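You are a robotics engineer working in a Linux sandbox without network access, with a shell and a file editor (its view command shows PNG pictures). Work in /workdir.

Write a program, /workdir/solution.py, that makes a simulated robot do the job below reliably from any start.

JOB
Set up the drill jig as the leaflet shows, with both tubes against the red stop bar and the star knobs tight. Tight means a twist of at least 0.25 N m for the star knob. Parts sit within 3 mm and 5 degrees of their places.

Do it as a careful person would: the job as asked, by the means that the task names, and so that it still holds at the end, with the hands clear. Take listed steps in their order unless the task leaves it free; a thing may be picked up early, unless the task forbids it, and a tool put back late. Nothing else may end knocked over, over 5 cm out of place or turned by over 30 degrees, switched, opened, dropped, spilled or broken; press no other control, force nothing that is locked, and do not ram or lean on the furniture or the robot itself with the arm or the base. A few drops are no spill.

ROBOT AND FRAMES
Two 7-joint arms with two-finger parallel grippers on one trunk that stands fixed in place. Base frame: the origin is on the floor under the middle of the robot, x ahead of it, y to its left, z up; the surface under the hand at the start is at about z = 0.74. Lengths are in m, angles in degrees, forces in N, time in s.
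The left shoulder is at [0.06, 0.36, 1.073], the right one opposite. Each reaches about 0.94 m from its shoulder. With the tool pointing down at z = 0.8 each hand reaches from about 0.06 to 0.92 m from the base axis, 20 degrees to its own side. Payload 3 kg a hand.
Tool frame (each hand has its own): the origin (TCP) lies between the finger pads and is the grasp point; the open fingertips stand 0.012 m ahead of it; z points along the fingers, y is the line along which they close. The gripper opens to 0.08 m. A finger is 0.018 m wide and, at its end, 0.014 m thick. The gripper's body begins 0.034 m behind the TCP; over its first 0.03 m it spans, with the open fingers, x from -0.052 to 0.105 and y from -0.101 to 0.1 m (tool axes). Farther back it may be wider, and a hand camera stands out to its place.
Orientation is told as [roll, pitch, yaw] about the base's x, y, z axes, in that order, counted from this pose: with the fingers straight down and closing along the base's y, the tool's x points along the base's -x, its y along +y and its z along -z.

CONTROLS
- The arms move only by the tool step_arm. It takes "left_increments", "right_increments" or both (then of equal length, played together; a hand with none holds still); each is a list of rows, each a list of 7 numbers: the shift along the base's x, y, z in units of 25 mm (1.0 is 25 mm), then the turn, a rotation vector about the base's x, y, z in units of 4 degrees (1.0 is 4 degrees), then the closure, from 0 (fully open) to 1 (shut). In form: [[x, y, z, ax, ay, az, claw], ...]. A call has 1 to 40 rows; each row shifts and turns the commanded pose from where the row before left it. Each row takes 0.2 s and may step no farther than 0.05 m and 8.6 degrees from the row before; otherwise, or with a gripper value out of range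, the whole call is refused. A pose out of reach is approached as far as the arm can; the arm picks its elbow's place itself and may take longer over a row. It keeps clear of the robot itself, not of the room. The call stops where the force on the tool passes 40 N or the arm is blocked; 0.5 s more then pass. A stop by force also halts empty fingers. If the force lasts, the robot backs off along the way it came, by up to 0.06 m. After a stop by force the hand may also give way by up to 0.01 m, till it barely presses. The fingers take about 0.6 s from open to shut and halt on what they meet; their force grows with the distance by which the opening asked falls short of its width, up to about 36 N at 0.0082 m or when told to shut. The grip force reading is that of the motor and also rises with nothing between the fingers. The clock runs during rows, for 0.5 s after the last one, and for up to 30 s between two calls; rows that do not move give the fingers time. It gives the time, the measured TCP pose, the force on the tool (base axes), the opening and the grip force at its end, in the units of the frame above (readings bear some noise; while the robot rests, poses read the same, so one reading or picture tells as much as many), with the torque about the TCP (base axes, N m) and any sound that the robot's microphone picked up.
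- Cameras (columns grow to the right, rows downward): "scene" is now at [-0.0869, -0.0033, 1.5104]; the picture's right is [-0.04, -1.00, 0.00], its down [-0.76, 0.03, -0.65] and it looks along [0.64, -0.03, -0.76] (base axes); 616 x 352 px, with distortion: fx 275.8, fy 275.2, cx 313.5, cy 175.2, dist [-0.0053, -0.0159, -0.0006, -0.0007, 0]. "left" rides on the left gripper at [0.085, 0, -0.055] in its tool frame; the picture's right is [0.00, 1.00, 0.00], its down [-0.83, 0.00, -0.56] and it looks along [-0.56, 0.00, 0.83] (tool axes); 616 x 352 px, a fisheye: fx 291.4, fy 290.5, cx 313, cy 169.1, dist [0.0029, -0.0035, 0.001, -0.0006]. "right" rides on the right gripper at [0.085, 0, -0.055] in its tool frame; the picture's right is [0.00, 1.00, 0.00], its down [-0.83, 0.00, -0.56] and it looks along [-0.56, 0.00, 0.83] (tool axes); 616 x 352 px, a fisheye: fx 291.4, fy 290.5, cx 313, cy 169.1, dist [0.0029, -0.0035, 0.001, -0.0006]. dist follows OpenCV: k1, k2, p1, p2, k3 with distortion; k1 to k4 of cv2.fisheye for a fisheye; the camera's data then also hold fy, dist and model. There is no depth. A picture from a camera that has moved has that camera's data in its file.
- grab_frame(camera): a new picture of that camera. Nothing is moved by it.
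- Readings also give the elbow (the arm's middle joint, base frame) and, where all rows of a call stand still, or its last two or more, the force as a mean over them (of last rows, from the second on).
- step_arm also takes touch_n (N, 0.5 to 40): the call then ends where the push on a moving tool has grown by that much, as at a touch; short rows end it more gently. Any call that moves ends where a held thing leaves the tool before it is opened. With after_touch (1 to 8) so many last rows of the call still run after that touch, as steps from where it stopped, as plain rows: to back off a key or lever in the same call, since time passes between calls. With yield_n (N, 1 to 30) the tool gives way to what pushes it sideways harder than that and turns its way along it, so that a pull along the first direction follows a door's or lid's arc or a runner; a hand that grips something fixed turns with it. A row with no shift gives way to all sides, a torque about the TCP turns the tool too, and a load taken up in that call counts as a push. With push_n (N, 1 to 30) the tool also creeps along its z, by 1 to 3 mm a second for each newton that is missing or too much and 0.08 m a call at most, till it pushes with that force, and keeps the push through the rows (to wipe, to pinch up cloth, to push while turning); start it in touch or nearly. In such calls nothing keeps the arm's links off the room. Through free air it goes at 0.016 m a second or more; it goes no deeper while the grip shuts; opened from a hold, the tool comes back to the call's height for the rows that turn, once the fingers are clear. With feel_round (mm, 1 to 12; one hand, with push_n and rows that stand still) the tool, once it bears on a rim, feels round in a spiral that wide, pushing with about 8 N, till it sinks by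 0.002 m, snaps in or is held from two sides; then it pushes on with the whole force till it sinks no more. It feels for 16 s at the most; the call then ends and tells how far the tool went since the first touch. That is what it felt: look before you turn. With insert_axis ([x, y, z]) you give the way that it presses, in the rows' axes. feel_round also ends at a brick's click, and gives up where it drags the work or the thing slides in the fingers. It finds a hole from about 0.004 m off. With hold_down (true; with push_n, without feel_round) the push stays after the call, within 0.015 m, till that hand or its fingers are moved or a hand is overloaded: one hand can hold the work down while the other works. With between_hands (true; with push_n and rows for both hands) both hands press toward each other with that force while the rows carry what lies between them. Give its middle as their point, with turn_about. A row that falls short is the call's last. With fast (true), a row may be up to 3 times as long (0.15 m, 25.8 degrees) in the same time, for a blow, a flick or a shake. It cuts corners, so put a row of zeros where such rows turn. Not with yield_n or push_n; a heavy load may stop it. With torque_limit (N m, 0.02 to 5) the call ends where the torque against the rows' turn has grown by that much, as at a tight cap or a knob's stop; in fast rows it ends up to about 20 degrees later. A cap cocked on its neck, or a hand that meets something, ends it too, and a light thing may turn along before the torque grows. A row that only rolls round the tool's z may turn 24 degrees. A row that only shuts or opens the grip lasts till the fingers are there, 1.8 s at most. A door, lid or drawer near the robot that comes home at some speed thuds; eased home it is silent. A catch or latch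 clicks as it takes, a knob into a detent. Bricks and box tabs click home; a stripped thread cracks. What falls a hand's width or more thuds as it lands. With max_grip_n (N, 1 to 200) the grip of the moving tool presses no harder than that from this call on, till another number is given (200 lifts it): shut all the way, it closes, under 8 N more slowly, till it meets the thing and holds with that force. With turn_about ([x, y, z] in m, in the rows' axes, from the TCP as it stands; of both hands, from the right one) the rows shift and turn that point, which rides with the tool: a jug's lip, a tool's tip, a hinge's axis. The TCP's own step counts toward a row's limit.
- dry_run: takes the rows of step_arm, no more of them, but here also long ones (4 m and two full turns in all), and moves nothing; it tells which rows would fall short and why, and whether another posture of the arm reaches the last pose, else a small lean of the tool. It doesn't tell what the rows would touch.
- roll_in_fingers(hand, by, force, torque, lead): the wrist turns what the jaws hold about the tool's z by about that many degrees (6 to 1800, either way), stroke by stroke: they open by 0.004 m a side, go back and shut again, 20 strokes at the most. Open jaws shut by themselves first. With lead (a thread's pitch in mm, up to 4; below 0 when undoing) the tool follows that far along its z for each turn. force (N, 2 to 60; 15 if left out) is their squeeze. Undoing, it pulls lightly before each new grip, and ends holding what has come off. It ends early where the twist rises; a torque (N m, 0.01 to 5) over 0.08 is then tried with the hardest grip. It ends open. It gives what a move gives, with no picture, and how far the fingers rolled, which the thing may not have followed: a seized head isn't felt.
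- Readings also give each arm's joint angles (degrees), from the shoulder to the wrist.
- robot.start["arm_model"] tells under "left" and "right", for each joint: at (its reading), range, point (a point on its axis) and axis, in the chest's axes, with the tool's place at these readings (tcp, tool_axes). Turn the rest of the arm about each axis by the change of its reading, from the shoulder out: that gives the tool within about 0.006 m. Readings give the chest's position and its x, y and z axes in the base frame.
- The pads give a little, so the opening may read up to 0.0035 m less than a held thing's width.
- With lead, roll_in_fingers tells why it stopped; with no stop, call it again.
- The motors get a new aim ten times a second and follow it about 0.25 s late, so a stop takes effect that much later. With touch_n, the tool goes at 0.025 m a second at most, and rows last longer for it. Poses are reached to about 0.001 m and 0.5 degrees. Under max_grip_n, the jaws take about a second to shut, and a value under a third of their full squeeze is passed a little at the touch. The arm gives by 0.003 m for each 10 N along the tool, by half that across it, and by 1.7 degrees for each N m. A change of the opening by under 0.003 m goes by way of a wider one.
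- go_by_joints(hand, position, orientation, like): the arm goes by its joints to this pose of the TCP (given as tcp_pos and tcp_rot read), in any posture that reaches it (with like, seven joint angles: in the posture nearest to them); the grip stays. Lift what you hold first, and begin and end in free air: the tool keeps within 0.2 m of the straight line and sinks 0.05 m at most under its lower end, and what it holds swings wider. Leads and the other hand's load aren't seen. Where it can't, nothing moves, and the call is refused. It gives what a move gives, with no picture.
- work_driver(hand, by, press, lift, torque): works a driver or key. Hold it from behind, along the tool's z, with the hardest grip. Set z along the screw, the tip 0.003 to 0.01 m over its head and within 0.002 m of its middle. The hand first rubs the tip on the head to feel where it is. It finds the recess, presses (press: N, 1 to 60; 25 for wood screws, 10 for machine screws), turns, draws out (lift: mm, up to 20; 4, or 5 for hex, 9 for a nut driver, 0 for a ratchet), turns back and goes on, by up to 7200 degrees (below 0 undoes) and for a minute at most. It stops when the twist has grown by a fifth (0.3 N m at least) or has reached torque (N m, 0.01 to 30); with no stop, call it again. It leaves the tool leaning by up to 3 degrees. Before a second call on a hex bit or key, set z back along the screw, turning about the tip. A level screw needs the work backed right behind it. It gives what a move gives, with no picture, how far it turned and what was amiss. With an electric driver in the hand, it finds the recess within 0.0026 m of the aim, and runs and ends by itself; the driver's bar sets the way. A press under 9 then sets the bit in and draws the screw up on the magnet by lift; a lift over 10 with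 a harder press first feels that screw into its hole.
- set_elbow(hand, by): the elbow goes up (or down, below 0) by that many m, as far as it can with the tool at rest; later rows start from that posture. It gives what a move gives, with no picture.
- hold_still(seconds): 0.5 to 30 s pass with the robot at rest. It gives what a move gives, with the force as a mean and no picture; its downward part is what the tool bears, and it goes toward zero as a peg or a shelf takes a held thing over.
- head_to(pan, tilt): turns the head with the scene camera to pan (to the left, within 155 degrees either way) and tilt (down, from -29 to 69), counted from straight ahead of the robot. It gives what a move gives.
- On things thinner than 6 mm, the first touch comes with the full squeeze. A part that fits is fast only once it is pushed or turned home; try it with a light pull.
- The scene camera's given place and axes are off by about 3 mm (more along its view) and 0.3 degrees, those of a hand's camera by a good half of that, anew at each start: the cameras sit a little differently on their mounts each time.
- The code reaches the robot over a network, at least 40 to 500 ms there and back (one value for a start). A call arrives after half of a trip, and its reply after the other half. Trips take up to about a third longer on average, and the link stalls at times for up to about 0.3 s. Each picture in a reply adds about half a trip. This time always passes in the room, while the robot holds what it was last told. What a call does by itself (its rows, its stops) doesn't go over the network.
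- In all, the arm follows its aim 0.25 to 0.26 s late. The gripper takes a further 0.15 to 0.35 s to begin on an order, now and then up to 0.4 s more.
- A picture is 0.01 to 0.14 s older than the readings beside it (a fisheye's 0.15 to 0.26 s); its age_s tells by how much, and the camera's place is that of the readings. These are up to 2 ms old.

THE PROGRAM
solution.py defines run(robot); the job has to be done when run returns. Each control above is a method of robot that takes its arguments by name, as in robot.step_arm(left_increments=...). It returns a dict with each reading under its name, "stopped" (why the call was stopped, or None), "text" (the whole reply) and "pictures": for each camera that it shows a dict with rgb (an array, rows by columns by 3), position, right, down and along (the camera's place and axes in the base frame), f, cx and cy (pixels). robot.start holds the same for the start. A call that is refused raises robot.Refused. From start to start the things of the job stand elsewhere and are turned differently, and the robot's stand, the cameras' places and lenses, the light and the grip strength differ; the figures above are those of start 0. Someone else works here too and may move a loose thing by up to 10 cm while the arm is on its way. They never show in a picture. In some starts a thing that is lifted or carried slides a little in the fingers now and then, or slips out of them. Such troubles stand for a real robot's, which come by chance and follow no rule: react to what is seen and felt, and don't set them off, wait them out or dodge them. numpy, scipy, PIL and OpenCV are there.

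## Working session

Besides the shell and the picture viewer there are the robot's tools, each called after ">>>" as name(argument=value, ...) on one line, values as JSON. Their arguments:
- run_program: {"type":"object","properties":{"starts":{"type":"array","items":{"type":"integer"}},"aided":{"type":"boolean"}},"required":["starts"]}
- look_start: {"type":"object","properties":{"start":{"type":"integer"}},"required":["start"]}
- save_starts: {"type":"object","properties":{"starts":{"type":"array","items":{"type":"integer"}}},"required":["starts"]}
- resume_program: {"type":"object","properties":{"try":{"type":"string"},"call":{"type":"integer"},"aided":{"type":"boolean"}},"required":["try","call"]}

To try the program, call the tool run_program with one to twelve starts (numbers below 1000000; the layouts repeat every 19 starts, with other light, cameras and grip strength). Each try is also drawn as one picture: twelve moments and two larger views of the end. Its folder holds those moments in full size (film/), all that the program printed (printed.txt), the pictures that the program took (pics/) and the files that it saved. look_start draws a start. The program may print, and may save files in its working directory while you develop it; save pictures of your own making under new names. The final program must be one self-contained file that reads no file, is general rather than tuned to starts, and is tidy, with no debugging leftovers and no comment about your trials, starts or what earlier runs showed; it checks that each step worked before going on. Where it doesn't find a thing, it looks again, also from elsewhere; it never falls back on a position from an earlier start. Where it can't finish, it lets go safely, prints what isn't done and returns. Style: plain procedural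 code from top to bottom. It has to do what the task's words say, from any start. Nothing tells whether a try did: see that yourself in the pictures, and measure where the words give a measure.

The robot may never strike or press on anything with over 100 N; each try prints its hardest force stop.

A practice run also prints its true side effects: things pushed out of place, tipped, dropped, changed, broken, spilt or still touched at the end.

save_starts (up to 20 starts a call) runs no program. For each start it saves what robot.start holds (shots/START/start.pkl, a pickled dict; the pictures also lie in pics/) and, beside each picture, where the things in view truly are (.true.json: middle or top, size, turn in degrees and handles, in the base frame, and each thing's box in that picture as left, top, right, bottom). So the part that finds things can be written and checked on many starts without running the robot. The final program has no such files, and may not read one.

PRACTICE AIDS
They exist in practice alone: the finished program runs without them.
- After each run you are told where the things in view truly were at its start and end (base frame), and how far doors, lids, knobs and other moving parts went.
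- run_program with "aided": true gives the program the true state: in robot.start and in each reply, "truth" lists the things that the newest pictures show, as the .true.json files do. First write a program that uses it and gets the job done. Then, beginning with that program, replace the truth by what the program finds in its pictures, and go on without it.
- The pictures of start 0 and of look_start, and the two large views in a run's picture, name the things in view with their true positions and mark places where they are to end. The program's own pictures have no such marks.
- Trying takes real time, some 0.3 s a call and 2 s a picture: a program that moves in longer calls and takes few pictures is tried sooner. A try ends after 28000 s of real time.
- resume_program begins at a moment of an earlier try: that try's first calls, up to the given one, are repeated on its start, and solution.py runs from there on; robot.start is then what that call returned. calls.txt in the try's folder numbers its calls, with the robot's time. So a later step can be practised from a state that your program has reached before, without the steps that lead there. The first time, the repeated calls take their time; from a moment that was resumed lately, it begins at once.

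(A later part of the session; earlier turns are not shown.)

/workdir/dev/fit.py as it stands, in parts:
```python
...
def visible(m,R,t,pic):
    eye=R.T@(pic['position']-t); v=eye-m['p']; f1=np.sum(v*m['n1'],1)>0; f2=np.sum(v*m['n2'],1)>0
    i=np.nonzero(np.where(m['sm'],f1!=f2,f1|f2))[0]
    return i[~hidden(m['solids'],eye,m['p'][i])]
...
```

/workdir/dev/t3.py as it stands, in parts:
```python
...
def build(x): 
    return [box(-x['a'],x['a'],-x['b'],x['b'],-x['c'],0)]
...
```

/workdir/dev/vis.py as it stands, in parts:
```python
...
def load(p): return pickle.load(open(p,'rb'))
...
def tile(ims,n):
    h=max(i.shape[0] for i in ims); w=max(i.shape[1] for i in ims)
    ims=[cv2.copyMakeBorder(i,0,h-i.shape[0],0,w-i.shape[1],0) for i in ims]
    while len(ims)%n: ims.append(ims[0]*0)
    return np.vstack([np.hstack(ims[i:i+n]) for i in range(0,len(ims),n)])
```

View /workdir/my/a.png

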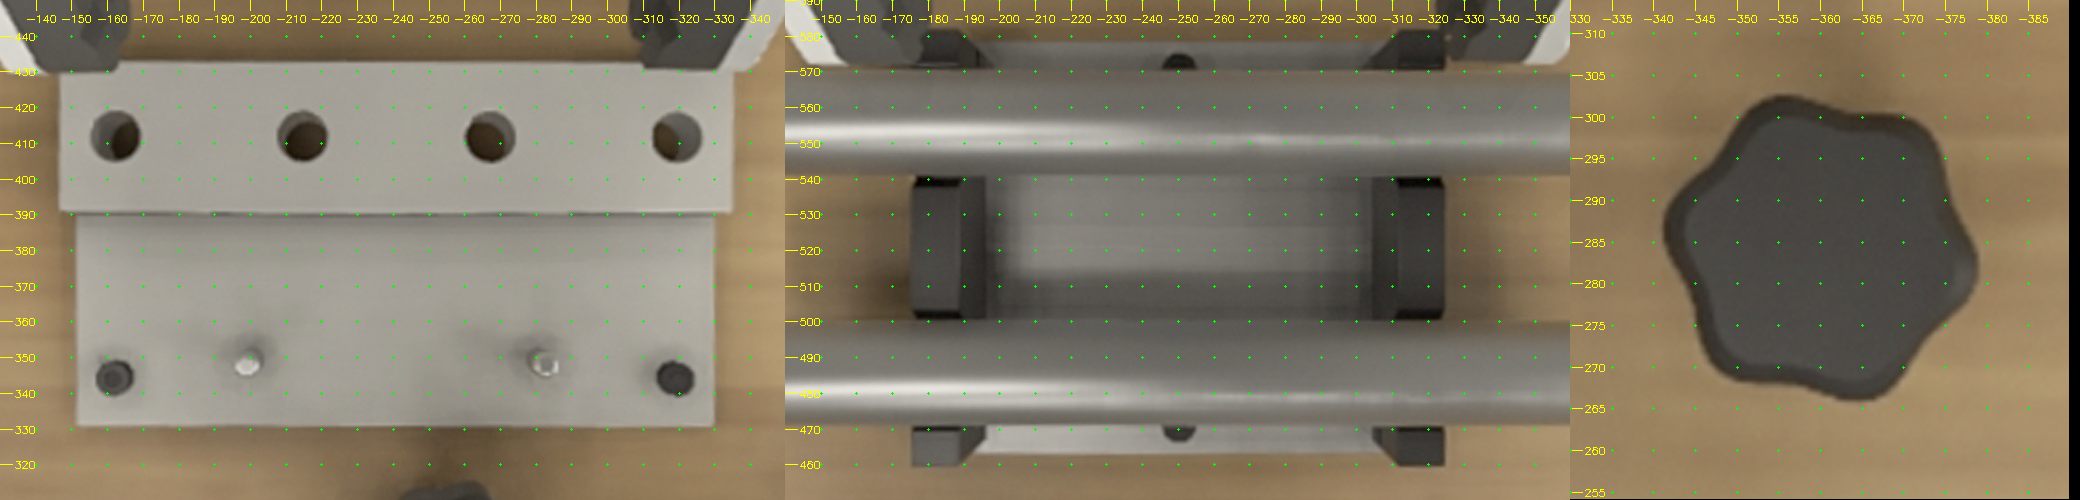

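```bash
cd /workdir; mkdir -p src; cat > src/10_geometry.py <<'EOF'
"""Sets up the drill jig as its leaflet shows.

Order: four saddles, stop bar, two tubes, two straps, two black bushes, two brass bushes, two
star knobs. Things are found by fitting their known shapes to camera pictures. Poses are 4 x 4
matrices in metres; shapes are given in millimetres.
"""
import itertools
import math

import cv2
import numpy as np
from scipy.spatial import ConvexHull
from scipy.spatial.transform import Rotation

MM = 0.001
HANDS = ("left", "right")
SIDE = {"left": 1, "right": -1}
DOWN = np.diag([-1.0, 1.0, -1.0, 1.0])

# What the program knows at the moment: the last readings, calibration, and the things found.
world = {}


# ---------------------------------------------------------------------------- poses

def shift(x=0.0, y=0.0, z=0.0):
    pose = np.eye(4)
    pose[:3, 3] = x, y, z
    return pose


def spin(vector):
    """The pose turned by a rotation vector in radians."""
    pose = np.eye(4)
    pose[:3, :3] = cv2.Rodrigues(np.asarray(vector, float))[0]
    return pose


def turn(axis, degrees):
    return spin(np.eye(3)["xyz".index(axis)] * math.radians(degrees))


def inverse(pose):
    return np.linalg.inv(pose)


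def apply(pose, points):
    return points @ pose[:3, :3].T + pose[:3, 3]


def placed_at(pose, place):
    pose = pose.copy()
    pose[:3, 3] = place
    return pose


def turn_between(a, b):
    """The rotation vector in degrees (base axes) that takes pose a to pose b."""
    return Rotation.from_matrix(b[:3, :3] @ a[:3, :3].T).as_rotvec(degrees=True)


def length(vector):
    return float(np.linalg.norm(vector))


def unit(vectors):
    return vectors / (np.linalg.norm(vectors, axis=-1, keepdims=True) + 1e-12)


def angle(a, b):
    return math.degrees(math.acos(np.clip(unit(a) @ unit(b), -1, 1)))


def heading(vector):
    return math.degrees(math.atan2(vector[1], vector[0]))


# ---------------------------------------------------------------------------- shapes

def prism(outline, low, high, axis=2, smooth=False):
    """An outline drawn out along an axis: its edges, and the planes of its convex hull."""
    outline = np.array(outline, float)
    following = np.roll(outline, -1, 0)
    if np.sum(outline[:, 0] * following[:, 1] - outline[:, 1] * following[:, 0]) < 0:
        outline = outline[::-1]
    axes = np.roll(np.eye(3), 2 - axis, axis=0)
    foot, top = (np.c_[outline, np.full(len(outline), z)] @ axes * MM for z in (low, high))
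    run = np.roll(foot, -1, 0) - foot
    walls = unit(np.cross(run, axes[2]))
    edges = []
    for i, wall in enumerate(walls):
        edges.append((foot[i], foot[i] + run[i], wall, -axes[2], False))
        edges.append((top[i], top[i] + run[i], wall, axes[2], False))
        edges.append((foot[i], top[i], wall, walls[i - 1], smooth))
    hull = ConvexHull(outline * MM).equations
    return {"edges": edges, "corners": np.vstack([foot, top]),
            "normals": np.vstack([hull[:, :2] @ axes[:2], -axes[2], axes[2]]),
            "offsets": np.r_[-hull[:, 2], -low * MM, high * MM]}


def block(x0, x1, y0, y1, z0, z1):
    return prism([(x0, y0), (x1, y0), (x1, y1), (x0, y1)], z0, z1)


def circle(a, b, radius, sides, lobe=0.0):
    around = np.arange(sides) * 2 * np.pi / sides
    radius = radius + lobe * np.cos(6 * around)
    return np.c_[a + radius * np.cos(around), b + radius * np.sin(around)]


def rod(a, b, radius, low, high, axis=2, sides=24):
    return prism(circle(a, b, radius, sides), low, high, axis, smooth=True)


def rim(outline, level, axis=2, facing=1):
    """A line on a flat face, such as the mouth of a hole."""
    axes = np.roll(np.eye(3), 2 - axis, axis=0)
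    points = np.c_[outline, np.full(len(outline), level)] @ axes * MM
    normal = facing * axes[2]
    return {"edges": [(points[i - 1], points[i], normal, normal, False) for i in range(len(points))]}


def inside(solids, points):
    found = np.zeros(len(points), bool)
    for solid in solids:
        found |= (points @ solid["normals"].T < solid["offsets"]).all(1)
    return found


def hidden(solids, eye, points):
    """Which points the solids hide from the eye."""
    found = np.zeros(len(points), bool)
    ways = unit(eye - points)
    for solid in solids:
        room = solid["offsets"] - 0.2 * MM - points @ solid["normals"].T
        slope = ways @ solid["normals"].T
        slope[np.abs(slope) < 1e-9] = 1e-9
        crossing = room / slope
        found |= np.where(slope < 0, crossing, 0).max(1).clip(0) < np.where(slope > 0, crossing, 9).min(1)
    return found


def shape(pieces, spacing=2.0):
    """Solids and rims as one shape, with points spread along the edges that can be seen."""
    solids = [piece for piece in pieces if "normals" in piece]
    samples = []
    for piece in pieces:
        rows = []
        for start, end, face_a, face_b, smooth in piece["edges"]:
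            count = max(1, round(length(end - start) / MM / spacing))
            rows += [np.r_[start + (i + 0.5) / count * (end - start), unit(end - start), face_a, face_b, smooth]
                     for i in range(count)]
        rows = np.array(rows)
        if "normals" in piece:
            others = [solid for solid in solids if solid is not piece]
            points, a, b = rows[:, :3], rows[:, 6:9], rows[:, 9:12]
            rows = rows[~(inside(others, points + (a - b) * 0.1 * MM) | inside(others, points + (b - a) * 0.1 * MM))]
        samples.append(rows)
    rows = np.vstack(samples)
    corners = np.vstack([solid["corners"] for solid in solids])
    middle = (corners.min(0) + corners.max(0)) / 2
    return {"points": rows[:, :3], "ways": rows[:, 3:6], "face_a": rows[:, 6:9], "face_b": rows[:, 9:12],
            "smooth": rows[:, 12] > 0, "solids": solids, "corners": corners, "middle": middle,
            "radius": np.linalg.norm(corners - middle, axis=1).max()}


def skin(solids, spacing):
    """Points all over the surface of the solids."""
    points = []
    for solid in solids:
        for a, b, c in solid["corners"][ConvexHull(solid["corners"]).simplices]:
            count = math.ceil(max(length(b - a), length(c - a), length(c - b)) / (spacing * MM))
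            points += [a + (i * (b - a) + j * (c - a)) / count
                       for i in range(count + 1) for j in range(count + 1 - i)]
    points = np.array(points)
    corners = np.vstack([solid["corners"] for solid in solids])
    return np.vstack([corners, points[np.unique(np.round(points / (spacing * MM)), axis=0, return_index=True)[1]]])


def eyelets(apart):
    return [piece for y in (-apart, apart) for piece in (rod(0, y, 6.75, 0, 8), rim(circle(0, y, 3.5, 12), 8))]


# A part's z points up as it sits in the jig and its y runs along its length.
BUSH = shape([rod(0, 0, 9.2, 11.5, 23), rod(0, 0, 5.8, 0, 11.5), rim(circle(0, 0, 3, 12), 23)])
SHAPES = {
    "saddle": shape([prism([(0, 0), (15 * s, 0), (15 * s, 30), (13.5 * s, 30), (0, 16.5)], -12, 12, 0)
                     for s in (1, -1)] + eyelets(20.6)),
    "stop bar": shape([block(-8, 8, -50, 50, 0, 44.5)] + eyelets(55.6), 3),
    "tube": shape([rod(0, 0, 12.5, -100, 100, 1, 32), rim(circle(0, 0, 10.5, 24), 100, 1),
                   rim(circle(0, 0, 10.5, 24), -100, 1, -1)], 4),
    "strap": shape([block(-13, 13, -49, 49, 4, 16)]
                   + [prism([(a * s, 0), (b * s, 0), (c * s, 4), (a * s, 4)], -13, 13, 0)
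                      for s in (1, -1) for a, b, c in ((49, 44.6, 40.6), (19, 23.4, 27.4))]
                   + [rim(circle(0, y, radius, 16), level, 2, facing) for level, facing in ((16, 1), (4, -1))
                      for y, radius in ((-34, 6.3), (0, 4.3), (34, 6.3))], 3),
    "black bush": BUSH,
    "brass bush": BUSH,
    "star knob": shape([prism(circle(0, 0, 17.4, 48, 1.15), 25, 34.5, smooth=True),
                        prism(circle(0, 0, 15.6, 48, 1.05), 34.5, 37, smooth=True), rod(0, 0, 7, 0, 25)]),
}

# The base plate has its origin in the middle of its top face, and its y points to the stop bar.
PLATE_THICKNESS = 16
PLATE = shape([block(-80, 80, -145, 145, -PLATE_THICKNESS, 0)]
              + [rod(0, y, 4, 0, 70, sides=16) for y in (-42, 42)]
              + [rod(x * s, y, 2.5, 0, 11, sides=10) for s in (1, -1)
                 for x, y in ((13.4, 80), (54.6, 80), (13.4, -80), (54.6, -80), (55.6, 108.5))]
              + [rod(70 * s, 135 * t, 6, 0, 4, sides=12) for s in (1, -1) for t in (1, -1)], 4)
SMALL_RACK = shape([block(-50, 10, -89, 89, 0, 5), block(10, 50, -89, 89, 0, 15)]
                   + [rim(circle(30, y, 6.5, 12), 15) for y in (-75, -25, 25, 75)]
                   + [rod(-31, y, 3, 5, 17, sides=8) for y in (-40, 40)]
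                   + [rod(-35, y, 5, 5, 8, sides=12) for y in (-77, 77)], 5)
TUBE_RACK = shape([block(-56, 56, -68, 68, 0, 4)] + [rod(x, 0, 4.5, 4, 7, sides=12) for x in (-49, 49)]
                  + [piece for y in (-65, 54) for piece in
                     [block(-53, 53, y, y + 11, 4, 14)]
                     + [block(x0, x1, y, y + 11, 14, 27) for x0, x1 in ((-53, -42), (-18, 18), (42, 53))]], 5)


def fingers(opening):
    half = opening / MM / 2
    return [prism([(s * half, 12.3), (s * (half + 14.5), 12.3), (s * (half + 14.5), -4.5), (s * half, -4.5)],
                  -9, 9, 0) for s in (1, -1)] + [
            prism([(s * (half + 4), -4.5), (s * (half + 14.5), 10), (s * (half + 26), -21), (s * (half + 26), -35),
                   (s * (half + 4), -35)], -10.5, 10.5, 0) for s in (1, -1)]


# The gripper's body, the box on its back, the camera and the wrist, in the tool frame.
HAND_BODY = [prism([(-34, -19), (-34, 19), (-100, 32), (-126, 32), (-126, -32), (-100, -32)], -103, 103, 1),
             block(-53, -25, -19, 19, -82, -41),
             prism([(-46, 92), (-65, 106), (-80, 87), (-60, 72)], -15, 15, 1),
             rod(0, 0, 46, -200, -105, sides=12), block(-30, 30, 0, 92, -162, -116)]
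CAMERA_PLACE = np.array([0.085, 0.0, -0.055])
CAMERA_VIEW = np.array([-0.562, 0.0, 0.827])


EOF
cat > src/20_camera.py <<'EOF'
# ---------------------------------------------------------------------------- pictures

def project(picture, points):
    """Pixel places of points given in the base frame."""
    x, y, z = np.moveaxis((points - picture["pose"][:3, 3]) @ picture["pose"][:3, :3], -1, 0)
    k = picture["dist"]
    if picture["model"] == "fisheye":
        off = np.hypot(x, y) + 1e-12
        theta = np.arctan2(off, z)
        t2 = theta * theta
        scale = theta * (1 + t2 * (k[0] + t2 * (k[1] + t2 * (k[2] + t2 * k[3])))) / off
        u, v = x * scale, y * scale
    else:
        a, b = x / np.maximum(z, MM), y / np.maximum(z, MM)
        r2 = np.minimum(a * a + b * b, 3)
        scale = 1 + r2 * (k[0] + r2 * (k[1] + r2 * k[4]))
        u = a * scale + 2 * k[2] * a * b + k[3] * (r2 + 2 * a * a)
        v = b * scale + k[2] * (r2 + 2 * b * b) + 2 * k[3] * a * b
    return np.stack([picture["cx"] + picture["f"] * u, picture["cy"] + picture["fy"] * v], -1)


def sample(image, pixels, how=cv2.INTER_LINEAR):
    """The image's values at pixel places of any layout; zero outside the image."""
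    flat = pixels.reshape(-1, 2).astype(np.float32)
    padded = np.vstack([flat, np.zeros((-len(flat) % 256, 2), np.float32)]).reshape(-1, 256, 2)
    values = cv2.remap(image, padded, None, how)
    return values.reshape(-1, *image.shape[2:])[:len(flat)].reshape(*pixels.shape[:-1], *image.shape[2:])


def silhouette(picture, solids, pose, grow=0):
    mask = np.zeros(picture["rgb"].shape[:2], np.uint8)
    for solid in solids:
        half = len(solid["corners"]) // 2
        ends = [np.arange(2 * half), np.r_[np.roll(np.arange(half), 1), np.roll(np.arange(half), 1) + half]]
        corners = apply(pose, solid["corners"])
        lines = [(corners[ends[0]], corners[ends[1]]), (corners[:half], corners[half:])]
        points = np.vstack([a + (b - a) * s for a, b in lines for s in np.arange(6) / 6])
        points = points[(points - picture["pose"][:3, 3]) @ picture["pose"][:3, 2] > 0]
        if len(points):
            cv2.fillConvexPoly(mask, cv2.convexHull(np.round(project(picture, points) * 8).astype(np.int32)), 1, shift=3)
    if grow:
        mask = cv2.dilate(mask, cv2.getStructuringElement(cv2.MORPH_ELLIPSE, (2 * grow + 1,) * 2))
    return mask > 0


def develop(raw, camera):
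    """A picture with its corrected pose, its edge and colour maps, and the area free of the hand."""
    picture = {key: raw[key] for key in ("rgb", "f", "fy", "cx", "cy", "dist", "model")}
    given = np.eye(4)
    given[:3] = np.array([raw["right"], raw["down"], raw["along"], raw["position"]]).T
    picture.update(camera=camera, given=given, pose=world["bias"][camera] @ given @ world["mount"][camera])
    rows, columns = np.indices(raw["rgb"].shape[:2])
    free = (np.minimum(rows, rows.max() - rows) > 3) & (np.minimum(columns, columns.max() - columns) > 3)
    if camera in HANDS:
        free &= np.hypot(columns - raw["cx"], rows - raw["cy"]) < raw["f"]
        free &= ~silhouette(picture, fingers(opening(camera)) + HAND_BODY[:1], tool_pose(camera), 3)
    picture["free"] = free.astype(np.float32)
    return analyse(picture)


def analyse(picture):
    rgb = picture["rgb"].astype(np.float32)
    picture["tone"] = tone = 100 * np.log(rgb + 25)
    soft = cv2.GaussianBlur(tone, (0, 0), 0.6)
    gx, gy = (cv2.Sobel(soft, cv2.CV_32F, *order) / 8 for order in ((1, 0), (0, 1)))
    tensor = np.dstack([(gx * gx - gy * gy).sum(2), (2 * gx * gy).sum(2), (gx * gx + gy * gy).sum(2)])
    tensor = cv2.GaussianBlur(tensor, (0, 0), 0.8)
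    picture["edges"] = tensor[..., :2] / (tensor[..., 2:] + 25) * picture["free"][..., None]

    # Colours are measured against the bench's wood, which takes out the light and the colour cast.
    logs = np.log(cv2.GaussianBlur(rgb, (0, 0), 0.8) + 6)
    colour = np.dstack([logs[..., 0] - logs[..., 1], logs[..., 1] - logs[..., 2], logs.mean(2)])
    wood = ((np.abs(colour[..., 0] - 0.27) < 0.17) & (np.abs(colour[..., 1] - 0.45) < 0.25)
            & (colour[..., 2] > 3.8) & (picture["free"] > 0))
    if wood.mean() > 0.08:
        world["wood"][picture["camera"]] = np.median(colour[wood], axis=0)
    reference = world["wood"].get(picture["camera"], np.array([0.25, 0.42, 4.6]))
    picture["colour"] = (colour - reference).astype(np.float32)
    return picture


def ramp(values, zero, one):
    return np.clip((values - zero) / (one - zero), 0, 1)


def colour_map(picture, name):
    """How much each pixel looks like the named material, from 0 to 1."""
    if name not in picture:
        red, yellow, light = np.moveaxis(picture["colour"], -1, 0)
        grey = ramp(yellow, -0.1, -0.24) * ramp(np.abs(red + 0.2), 0.45, 0.3)
        picture[name] = picture["free"] * {
            "wood": lambda: ramp(np.abs(red), 0.16, 0.08) * ramp(np.abs(yellow), 0.22, 0.12),
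            "red": lambda: ramp(red, 0.25, 0.45),
            "blue": lambda: ramp(red, -0.5, -0.7) * ramp(yellow, -0.4, -0.55),
            "grey": lambda: grey,
            "steel": lambda: grey * ramp(light, -0.9, -0.6),
            "white": lambda: grey * ramp(light, -0.05, 0.15),
            "black": lambda: ramp(light, -0.35, -0.6) * ramp(yellow, -0.02, -0.17) * ramp(np.abs(red + 0.15), 0.5, 0.3),
            "brass": lambda: ramp(yellow, 0.05, 0.22) * ramp(np.abs(red), 0.3, 0.2),
        }[name]().astype(np.float32)
    return picture[name]


# ---------------------------------------------------------------------------- fitting shapes to pictures

def seen_edges(picture, form, pose, cover=()):
    """The shape's edge points in view: places, pixels, outward pixel normals, and which lie on the outline."""
    eye = picture["pose"][:3, 3]
    local_eye = apply(inverse(pose), eye)
    front_a, front_b = (np.sum((local_eye - form["points"]) * form[face], 1) > 0 for face in ("face_a", "face_b"))
    chosen = np.nonzero(np.where(form["smooth"], front_a != front_b, front_a | front_b))[0]
    chosen = chosen[~hidden(form["solids"], local_eye, form["points"][chosen])]
    points = apply(pose, form["points"][chosen])
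    keep = np.ones(len(points), bool)
    for other, other_pose in cover:
        back = inverse(other_pose)
        keep &= ~hidden(other["solids"], apply(back, eye), apply(back, points))
    chosen, points = chosen[keep], points[keep]
    pixels = project(picture, points)
    along = project(picture, points + form["ways"][chosen] @ pose[:3, :3].T * 0.2 * MM) - pixels
    normals = unit(np.c_[-along[:, 1], along[:, 0]])
    outward = (form["face_a"][chosen] + form["face_b"][chosen]) @ pose[:3, :3].T
    flip = np.sum((project(picture, points + outward * 0.2 * MM) - pixels) * normals, 1) < 0
    normals[flip] *= -1
    return points, pixels, normals, (front_a != front_b)[chosen]


def nearest_edges(picture, pixels, normals, reach):
    """How far along each normal the picture's edge lies, and how far it can be trusted."""
    steps = np.arange(-reach - 1, reach + 1.01, 0.5)
    line = pixels[:, None] + steps[None, :, None] * normals[:, None]
    across = np.c_[-normals[:, 1], normals[:, 0]][:, None]
    profile = sum(sample(picture["tone"], line + s * across, cv2.INTER_CUBIC) for s in (-1, 0, 1)) / 3
    slope = np.linalg.norm(profile[:, 2:] - profile[:, :-2], axis=2)
    middle = slope[:, 1:-1]
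    merit = middle * (middle >= slope[:, 2:]) * (middle >= slope[:, :-2]) * np.exp(-0.5 * (steps[2:-2] / reach) ** 2)
    best, row = merit.argmax(1), np.arange(len(pixels))
    before, peak, after = slope[row, best], slope[row, best + 1], slope[row, best + 2]
    offset = steps[best + 2] + 0.25 * np.clip((before - after) / (before - 2 * peak + after - 1e-6), -1, 1)
    usable = sample(picture["free"], pixels + offset[:, None] * normals) > 0.99
    return offset, ramp(peak, 2, 14) * usable * (merit.max(1) > 0)


def edge_equations(picture, form, pose, reach, cover):
    """Weighted equations between small shifts of the shape's points and the edges in the picture."""
    points, pixels, normals, _ = seen_edges(picture, form, pose, cover)
    usable = sample(picture["free"], pixels) > 0.99 if len(points) else np.zeros(0, bool)
    if not usable.any():
        return np.zeros((0, 3)), np.zeros((0, 3)), np.zeros(0), np.zeros(0)
    points, pixels, normals = points[usable], pixels[usable], normals[usable]
    offset, trust = nearest_edges(picture, pixels, normals, reach)
    gains = np.stack([np.sum((project(picture, points + step * 0.1 * MM) - pixels) * normals, 1) * 10
                      for step in np.eye(3)], 1)
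    return points, gains, offset, trust


def motion_gains(points, gains, centre, axes):
    """Pixels per millimetre along, and per degree about, three axes through a centre."""
    return np.c_[gains @ axes, np.cross(points - centre, gains) @ axes / MM * math.radians(1)]


def moved(pose, centre, axes, motion):
    return shift(*(centre + axes @ motion[:3] * MM)) @ spin(np.radians(axes @ motion[3:])) @ shift(*-centre) @ pose


def solve(rows, offset, trust, reach, spread, so_far):
    """One robust step; spread tells how far each unknown may be expected to move in all."""
    stiffness = np.diag(4 / (np.asarray(spread, float) + 1e-4) ** 2)
    step = np.zeros(len(so_far))
    for scale in (reach, reach / 2, reach / 4, reach / 4):
        weighted = rows.T * (trust / (1 + ((offset - rows @ step) / scale) ** 2))
        step = np.linalg.solve(weighted @ rows + stiffness, weighted @ offset - stiffness @ so_far)
    return step


def align(pictures, form, pose, spread, reaches=(4, 3, 2, 2), axes=np.eye(3), cover=()):
    """Moves the pose onto the edges in the pictures. Spread: mm along and degrees about the axes."""
    total = np.zeros(6)
    for reach in reaches:
        centre = apply(pose, form["middle"])
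        points, gains, offset, trust = (np.concatenate(part) for part in
                                        zip(*[edge_equations(p, form, pose, reach, cover) for p in pictures]))
        step = solve(motion_gains(points, gains, centre, axes), offset, trust, reach, spread, total)
        pose = moved(pose, centre, axes, step)
        total += step
    return pose


def likeness(picture, form, pose, material, offsets=np.zeros((1, 3)), cover=()):
    """For each offset of the pose: how well edges and colour agree, and the share that is in view."""
    _, pixels, normals, outline = seen_edges(picture, form, pose, cover)
    if outline.sum() < 8:
        return np.zeros((3, len(offsets)))
    if len(offsets) > 1:
        pixels, normals, outline = (part[::len(outline) // 120 + 1] for part in (pixels, normals, outline))
    centre = apply(pose, form["middle"])
    pixels = pixels + (project(picture, centre + offsets) - project(picture, centre))[:, None]
    doubled = np.c_[normals[:, 0] ** 2 - normals[:, 1] ** 2, 2 * normals[:, 0] * normals[:, 1]]
    weight = np.where(outline, 1.0, 0.5) * (sample(picture["free"], pixels) > 0.99)
    edge = np.sum(np.sum(sample(picture["edges"], pixels) * doubled, 2) * weight, 1) / (weight.sum(1) + 5)
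    paint = colour_map(picture, material)
    inner, outer = (sample(paint, pixels + s * normals) for s in (-2.5, 3.0))
    share = weight * outline
    colour = np.sum((inner - 0.6 * outer) * share, 1) / (share.sum(1) + 3)
    return np.array([edge, colour, (weight > 0).mean(1)])


EOF
cat > src/30_arm.py <<'EOF'
# ---------------------------------------------------------------------------- readings and simple moves

def order(control, **arguments):
    """Calls one of the robot's controls and keeps its readings."""
    reply = getattr(world["robot"], control)(**arguments)
    if "left_tcp_pos" in reply:
        world["reading"] = reply
    return reply


def tool_pose(hand):
    pose = shift(*world["reading"][hand + "_tcp_pos"])
    pose[:3, :3] = Rotation.from_euler("xyz", world["reading"][hand + "_tcp_rot"], degrees=True).as_matrix()
    return world["bias"][hand] @ pose @ DOWN


def opening(hand):
    return world["reading"][hand + "_opening"]


def joints(hand):
    return np.array(world["reading"][hand + "_joint angles"])


def take_picture(camera):
    return develop(order("grab_frame", camera=camera)["pictures"][camera], camera)


def row(hand, move=(0, 0, 0), rotation=(0, 0, 0)):
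    return [float(v) for v in (*np.divide(move, 0.025), *np.divide(rotation, 4), world["claw"][hand])]


def rows_through(hand, poses, stride=0.04):
    rows, here = [], tool_pose(hand)
    for pose in poses:
        move, rotation = pose[:3, 3] - here[:3, 3], turn_between(here, pose)
        count = max(1, math.ceil(length(move) / stride), math.ceil(length(rotation) / 8))
        rows += [row(hand, move / count, rotation / count)] * count
        here = pose
    return rows


def play(hand, rows, **options):
    """Runs the rows; returns why they were stopped, or None."""
    for first in range(0, len(rows), 40):
        stopped = order("step_arm", **{hand + "_increments": rows[first:first + 40]}, **options)["stopped"]
        if stopped:
            return stopped
    return None


def arrived(hand, pose, within=6 * MM):
    here = tool_pose(hand)
    return length(here[:3, 3] - pose[:3, 3]) < within and length(turn_between(here, pose)) < 3


def glide(hand, *poses, stride=0.04, rest=0, **options):
    """Moves in straight lines through the poses; tells whether the last one was reached."""
    stopped = play(hand, rows_through(hand, poses, stride) + [row(hand)] * rest, **options)
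    return not stopped and arrived(hand, poses[-1])


def settle(hand, pose, within=0.6 * MM, tries=5):
    """Takes out the millimetre or two by which a move misses its aim."""
    for _ in range(tries):
        here = tool_pose(hand)
        miss, twist = pose[:3, 3] - here[:3, 3], turn_between(here, pose)
        if length(miss[:2]) < within and abs(miss[2]) < 2 * within and length(twist) < 0.6:
            break
        if length(miss) > 0.01 or length(twist) > 5 or play(hand, [row(hand, 0.7 * miss, 0.7 * twist)]):
            break


def set_opening(hand, width):
    world["claw"][hand] = float(np.clip(1 - width / 0.08, 0, 1))
    play(hand, [row(hand)] * 2)


def in_reach(hand, *poses):
    rows, here = [], tool_pose(hand)
    for pose in poses:
        rows += [row(hand, (pose[:3, 3] - here[:3, 3]) / 2, turn_between(here, pose) / 2)] * 2
        here = pose
    try:
        return "every row is in reach" in order("dry_run", **{hand + "_increments": rows})
    except world["robot"].Refused:
        return False


# ---------------------------------------------------------------------------- the arm's postures

def arm_chain(hand, angles):
    """For rows of joint angles: the tool's axes and place, and each joint's axis and place."""
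    arm = world["arms"][hand]
    rotation, offset = np.tile(np.eye(3), (len(angles), 1, 1)), np.zeros((len(angles), 3)) + world["chest"]
    axes, points = [], []
    for axis, point, change in zip(unit(np.array(arm["axis"])), arm["point"], np.radians(angles - arm["at"]).T):
        axes.append(rotation @ axis)
        points.append(rotation @ point + offset)
        cross = np.cross(np.eye(3), axis)
        rotation = rotation @ (np.eye(3) + np.sin(change)[:, None, None] * cross
                               + (1 - np.cos(change))[:, None, None] * (cross @ cross))
        offset = points[-1] - rotation @ point
    return (rotation @ np.transpose(arm["tool_axes"]), rotation @ arm["tcp"] + offset,
            np.stack(axes, 1), np.stack(points, 1))


def reach_from(hand, poses, angles):
    """Bends each row of joint angles toward its pose; returns them and what they miss in metres."""
    low, high = np.transpose(world["arms"][hand]["range"])
    for _ in range(40):
        rotation, place, axes, points = arm_chain(hand, angles)
        twist = Rotation.from_matrix(poses[:, :3, :3] @ rotation.transpose(0, 2, 1)).as_rotvec()
        miss = np.c_[poses[:, :3, 3] - place, 0.2 * twist]
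        gains = np.concatenate([np.cross(axes, place[:, None] - points), 0.2 * axes], 2)
        gains *= np.where((angles <= low + 3) | (angles >= high - 3), 0.2, 1)[..., None]
        step = gains @ np.linalg.solve(gains.transpose(0, 2, 1) @ gains + 2e-4 * np.eye(6), miss[..., None])
        step = np.degrees(step[..., 0])
        angles = np.clip(angles + step / np.maximum(1, np.abs(step).max(1, keepdims=True) / 20), low + 3, high - 3)
    return angles, np.linalg.norm(miss, axis=1)


def postures(hand, poses):
    """The easiest joint angles for each pose, and their strain (infinite when out of reach)."""
    poses = np.array(poses)
    arm = world["arms"][hand]
    low, high = np.transpose(arm["range"])
    shoulder = np.array(arm["point"][0]) + world["chest"]
    away = poses[:, :3, 3] - shoulder
    bearing = np.degrees(np.arctan2(away[:, 1], away[:, 0])) * arm["axis"][0][2]
    seeds = []
    for swing, roll in itertools.product((0, -50, 50), (-130, -45, 40)):
        seed = np.tile([0.0, 15, swing, 125, 0, 40, roll], (len(poses), 1))
        seed[:, 0] = bearing - swing
        seeds.append(seed)
    angles, miss = reach_from(hand, np.tile(poses, (len(seeds), 1, 1)), np.vstack(seeds))
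    rotation, place, _, points = arm_chain(hand, angles)
    room = np.minimum(angles - low, high - angles)
    stretch = np.linalg.norm(points[:, 4] - shoulder, axis=1)
    strain = (3 * (ramp(room, 25, 3) ** 2).sum(1) + 3 * ramp(stretch, 0.69, 0.72) ** 2
              + (angles[:, 2] / 70) ** 2 + (angles[:, 4] / 80) ** 2)
    wrist_room = np.minimum(*[points_room(p) for p in (points[:, 4], 0.7 * points[:, 4] + 0.3 * points[:, 3])])
    strain[(miss > MM) | (stretch > 0.714) | (wrist_room < 0.075)] = np.inf
    strain, angles = strain.reshape(len(seeds), -1), angles.reshape(len(seeds), -1, 7)
    best, each = strain.argmin(0), np.arange(len(poses))
    return angles[best, each], strain[best, each]


def swing_to(hand, pose, like):
    """Goes to the pose by the joints, in a posture like the given one."""
    angles = reach_from(hand, pose[None], like[None])[0][0]
    aim = inverse(world["bias"][hand]) @ pose @ DOWN
    try:
        order("go_by_joints", hand=hand, position=aim[:3, 3].tolist(), like=angles.tolist(),
              orientation=Rotation.from_matrix(aim[:3, :3]).as_euler("xyz", degrees=True).tolist())
    except world["robot"].Refused:
        return False
    return arrived(hand, pose)


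def staging(pose, height):
    """The pose raised to the height and drawn back from the leaflet, where the hand can swing freely."""
    x, y, z = pose[:3, 3]
    return placed_at(pose, (min(x, world["plate"][0, 3] + 0.04), y, max(z, height)))


def withdraw(hand, height):
    here = tool_pose(hand)
    stage = staging(here, height)
    if not arrived(hand, stage):
        glide(hand, placed_at(here, (*here[:2, 3], stage[2, 3])), stage)


def go_to(hand, pose, like=None):
    """Takes the hand to the pose by a way above everything on the bench."""
    if like is None:
        angles, strain = postures(hand, [pose])
        if not np.isfinite(strain[0]):
            return False
        like = angles[0]
    make_way(hand)
    height = world["table"] + 0.2
    withdraw(hand, height)
    stage = staging(pose, height)
    return swing_to(hand, stage, like) and glide(hand, placed_at(pose, (*pose[:2, 3], stage[2, 3])), pose, rest=2)


def park(hand):
    home = placed_at(DOWN, (0.42, 0.5 * SIDE[hand], 1.06))
    if not arrived(hand, home, 0.03):
        withdraw(hand, world["table"] + 0.24)
        if not swing_to(hand, home, postures(hand, [home])[0][0]):
            glide(hand, home)


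def make_way(hand):
    park("right" if hand == "left" else "left")


def viewing(place, distance, attitude):
    """The tool pose with that attitude whose camera looks at the place from the distance."""
    return placed_at(attitude, place - attitude[:3, :3] @ (CAMERA_PLACE + distance * CAMERA_VIEW))


EOF
cat > src/40_setup.py <<'EOF'
# ---------------------------------------------------------------------------- the plate and the cameras

def grid(reach, step, heights=(0,)):
    span = np.arange(-reach, reach + step / 2, step)
    return np.array(list(itertools.product(span, span, heights))) * MM


def spot_plate():
    """The plate's rough pose from the scene camera: a dark rectangle with wood all round it."""
    picture = take_picture("scene")
    xs, ys = np.arange(0.1, 1.1, 0.005), np.arange(-0.6, 0.6, 0.005)
    floor = np.stack([*np.meshgrid(xs, ys, indexing="ij"), np.full((len(xs), len(ys)), world["table"] + 0.012)], -1)
    dark, wood = (sample(colour_map(picture, name), project(picture, floor)) for name in ("black", "wood"))
    best = (0.0, None)
    for yaw in range(-40, 41, 4):
        x, y, _ = np.moveaxis(grid(200, 5).reshape(81, 81, 3) @ turn("z", yaw)[:3, :3], -1, 0)
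        beyond = np.maximum(np.abs(x) - 0.08, np.abs(y) - 0.145)
        face, ring = ((zone / zone.sum()).astype(np.float32) for zone in (beyond < 0, (beyond > 0.005) & (beyond < 0.03)))
        score = cv2.filter2D(dark - wood, -1, face) + cv2.filter2D(wood - dark, -1, ring)
        i, j = np.unravel_index(score.argmax(), score.shape)
        if score[i, j] > best[0]:
            best = (score[i, j], shift(xs[i], ys[j], world["table"] + PLATE_THICKNESS * MM) @ turn("z", yaw))
    if best[0] < 0.9:
        return None
    return align([picture], PLATE, best[1], (20, 20, 0, 0, 0, 5), (3, 2, 2))


def calibrate(hand):
    """Looks at the plate from several sides to learn where it is and how the camera sits on the hand."""
    plate, pictures = world["plate"], []
    for yaw, pitch, distance in ((0, 25, 0.25), (-90, -5, 0.24), (-170, 5, 0.25), (70, 15, 0.24)):
        attitude = placed_at(plate, 0) @ turn("z", yaw * SIDE[hand]) @ turn("y", pitch) @ DOWN
        if go_to(hand, viewing(plate[:3, 3], distance, attitude)):
            play(hand, [row(hand)] * 2)
            pictures.append(take_picture(hand))
    if len(pictures) < 3:
        return None
    offsets = grid(16, 2)
    plate = shift(*offsets[sum(likeness(p, PLATE, plate, "grey", offsets)[:2].sum(0) for p in pictures).argmax()]) @ plate
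    total = np.zeros(12)
    for reach in (8, 6, 4, 3, 2, 2, 1.5):
        rows, misses, trusts = [], [], []
        for picture in pictures:
            points, gains, offset, trust = edge_equations(picture, PLATE, plate, reach, ())
            rows.append(np.c_[motion_gains(points, gains, plate[:3, 3], np.eye(3)),
                              -motion_gains(points, gains, picture["pose"][:3, 3], picture["pose"][:3, :3])])
            misses.append(offset)
            trusts.append(trust)
        step = solve(np.vstack(rows), np.concatenate(misses), np.concatenate(trusts), reach,
                     (20, 20, 10, 0.1, 0.1, 5, 2, 2, 2, 0.1, 0.1, 0.1), total)
        total += step
        plate = moved(plate, plate[:3, 3], np.eye(3), step[:6])
        world["mount"][hand] = world["mount"][hand] @ shift(*step[6:9] * MM) @ spin(np.radians(step[9:]))
        for picture in pictures:
            picture["pose"] = world["bias"][hand] @ picture["given"] @ world["mount"][hand]
    if np.mean([likeness(picture, PLATE, plate, "grey")[0] for picture in pictures]) < 0.35:
        return None
    return plate


def survey(hand, places, distance=0.3):
    """Pictures from above of places on the bench."""
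    pictures = []
    for place in places:
        poses = [viewing(np.r_[place[:2], world["table"]], distance, turn("z", yaw) @ turn("y", pitch) @ DOWN)
                 for pitch in (25, 12, 0, -10) for yaw in (0, -25 * SIDE[hand])]
        angles, strain = postures(hand, poses)
        strain = strain + 0.3 * np.arange(len(poses)) + [np.inf if clearance(pose, 0.08) < 6 else 0 for pose in poses]
        for i in np.argsort(strain)[:2]:
            if np.isfinite(strain[i]) and go_to(hand, poses[i], angles[i]):
                pictures.append(take_picture(hand))
                break
    return pictures


EOF
cat > dev/build.sh <<'EOF'
#!/bin/bash
# usage: build.sh [extra files...]
cd /workdir; cat src/*.py "$@" > solution.py; python3 -c "import ast;ast.parse(open('solution.py').read())" && cp solution.py dev/sol.py
EOF
chmod +x dev/build.sh
cat > dev/exp_survey.py <<'EOF'
import pickle
def points_room(p): return p[:,2]-world["table"]
def clearance(pose,o): return 10
def slim(p): return {k:p[k] for k in ("rgb","f","fy","cx","cy","dist","model","camera","given","pose","free")}
def run(robot):
    world.update(robot=robot, reading=robot.start, arms=robot.start["arm_model"], chest=np.array(robot.start["chest position"]),
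                 claw={h: 0.0 for h in HANDS}, wood={}, table=0.74, plate=shift(1, 0, 0.74),
                 bias={c: np.eye(4) for c in HANDS + ("scene",)}, mount={c: np.eye(4) for c in HANDS + ("scene",)})
    log=[]
    global take_picture
    tp=take_picture
    def take_picture(c):
        p=tp(c); log.append(p); return p
    for h in HANDS: park(h)
    world["plate"]=spot_plate(); print('rough',np.round(world["plate"][:3,3]*1000,1),heading(world["plate"][:3,0]))
    for h in HANDS:
        plate=calibrate(h); print(h,np.round(plate[:3,3]*1000,1),round(heading(plate[:3,0]),2),np.round(world["mount"][h][:3,3]*1000,1),np.round(turn_between(np.eye(4),world["mount"][h]),2))
        if h=='left': world["plate"]=plate; world["table"]=plate[2,3]-0.016
        else:
            world["bias"][h]=shift(*(world["plate"][:3,3]-plate[:3,3]))
            for p in log:
                if p["camera"]==h: p["pose"]=world["bias"][h]@p["pose"]
        n=len(log)
        survey(h,[apply(world["plate"],np.array([x,y*SIDE[h],0])) for x,y in ((-0.13,0.1),(0.12,0.1),(0.12,0.36),(-0.13,0.36))])
        print('survey',len(log)-n,world["reading"]["t"])
    pickle.dump(dict(pics=[slim(p) for p in log],world={k:v for k,v in world.items() if k not in("robot","reading")},truth=robot.start.get("truth")),open('survey.pkl','wb'))
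EOF
dev/build.sh dev/exp_survey.py && python3 - <<'EOF'
import sys,time; sys.path.insert(0,'dev')
t=time.time()
from sol import *
print(time.time()-t,{k:len(v['points']) for k,v in SHAPES.items()},len(PLATE['points']))
import pickle
s=pickle.load(open('shots/3/start.pkl','rb'))
world.update(reading=s, arms=s["arm_model"], chest=np.array(s["chest position"]),claw={h: 0.0 for h in HANDS}, wood={}, table=0.74, plate=shift(1, 0, 0.74),bias={c: np.eye(4) for c in HANDS + ("scene",)}, mount={c: np.eye(4) for c in HANDS + ("scene",)})
for h in HANDS:
    t=time.time(); a,st=postures(h,[tool_pose(h),placed_at(DOWN,(0.276,0.353,0.757)),placed_at(DOWN,(0.85,0.3,0.757)),placed_at(turn('z',90)@DOWN,(0.6,0,0.8)),placed_at(turn('z',-90)@DOWN,(0.6,0,0.8)),placed_at(turn('z',180)@DOWN,(0.6,0,0.8))]); print(h,time.time()-t); print(np.round(a),st.round(2))
import sol
for i in range(19):
    s=pickle.load(open(f'shots/{i}/start.pkl','rb'))
    sol.take_picture=lambda c: develop(s['pictures'][c],c)
    p=spot_plate(); print(i,None if p is None else (np.round(p[:3,3]*1000),round(heading(p[:3,0]),1)),world['wood']['scene'].round(2))
EOF
```

```text
0.664900541305542 {'saddle': 456, 'stop bar': 424, 'tube': 1712, 'strap': 342, 'black bush': 372, 'brass bush': 372, 'star knob': 744} 1568
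left 0.02861332893371582
[[  15.  -28.    0.  140.    0.   68.   15.]
 [ -45.   34.   58.  171.   68.  -30.  -58.]
 [   3.   76.    3.   42.   -3.   62.    5.]
 [  71.   50.  -41.  101.   44.   46.   98.]
 [  32.   39.    1.  104.   -1.   37.  -55.]
 [  32.   39.    2.  104.   -2.   37. -145.]] [0.    inf 1.74 0.73 0.   0.  ]
right 0.028402090072631836
[[  22.    5.    2.  114.   -0.   62.   24.]
 [  76.   60.   -5.   71.    5.   48.   71.]
 [  42.   87.   -6.   22.    6.   59.   35.]
 [  32.   39.    1.  104.   -1.   37.  -55.]
 [  71.   50.  -41.  101.   44.   46.   98.]
 [  32.   39.    2.  104.   -2.   37. -145.]] [0.   0.01  inf 0.   0.74 0.  ]
0 (array([621.,   5., 756.]), -0.1) [0.19 0.31 4.83]
1 (array([660., 100., 756.]), 0.1) [0.26 0.44 4.6 ]
2 (array([765.,   2., 756.]), -0.0) [0.25 0.44 4.69]
3 (array([471.,  52., 756.]), -0.1) [0.22 0.42 4.79]
4 (array([627.,  -3., 756.]), 0.0) [0.21 0.38 4.68]
5 (array([619., 104., 756.]), 0.1) [0.19 0.34 4.62]
6 (array([675., 148., 756.]), 0.1) [0.21 0.36 4.42]
7 (array([575.,  53., 756.]), 0.2) [0.19 0.33 4.6 ]
8 (array([474.,  53., 756.]), 0.4) [0.22 0.41 4.71]
9 (array([670., 103., 756.]), -0.2) [0.29 0.42 4.61]
10 (array([572.,   5., 756.]), 0.2) [0.27 0.42 4.78]
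11 (array([613.,  51., 756.]), -0.0) [0.26 0.46 4.64]
12 (array([568.,   5., 756.]), 0.3) [0.2  0.36 4.8 ]
13 (array([616., 104., 756.]), 0.1) [0.24 0.47 4.76]
14 (array([623.,  95., 756.]), -0.1) [0.23 0.42 4.51]
15 (array([615.,  57., 756.]), -0.3) [0.22 0.41 4.51]
16 (array([616.,   1., 756.]), -0.2) [0.25 0.39 4.64]
17 (array([665.,  50., 756.]), 0.1) [0.26 0.43 4.7 ]
18 (array([625.,  46., 756.]), 0.0) [0.22 0.37 4.52]
```

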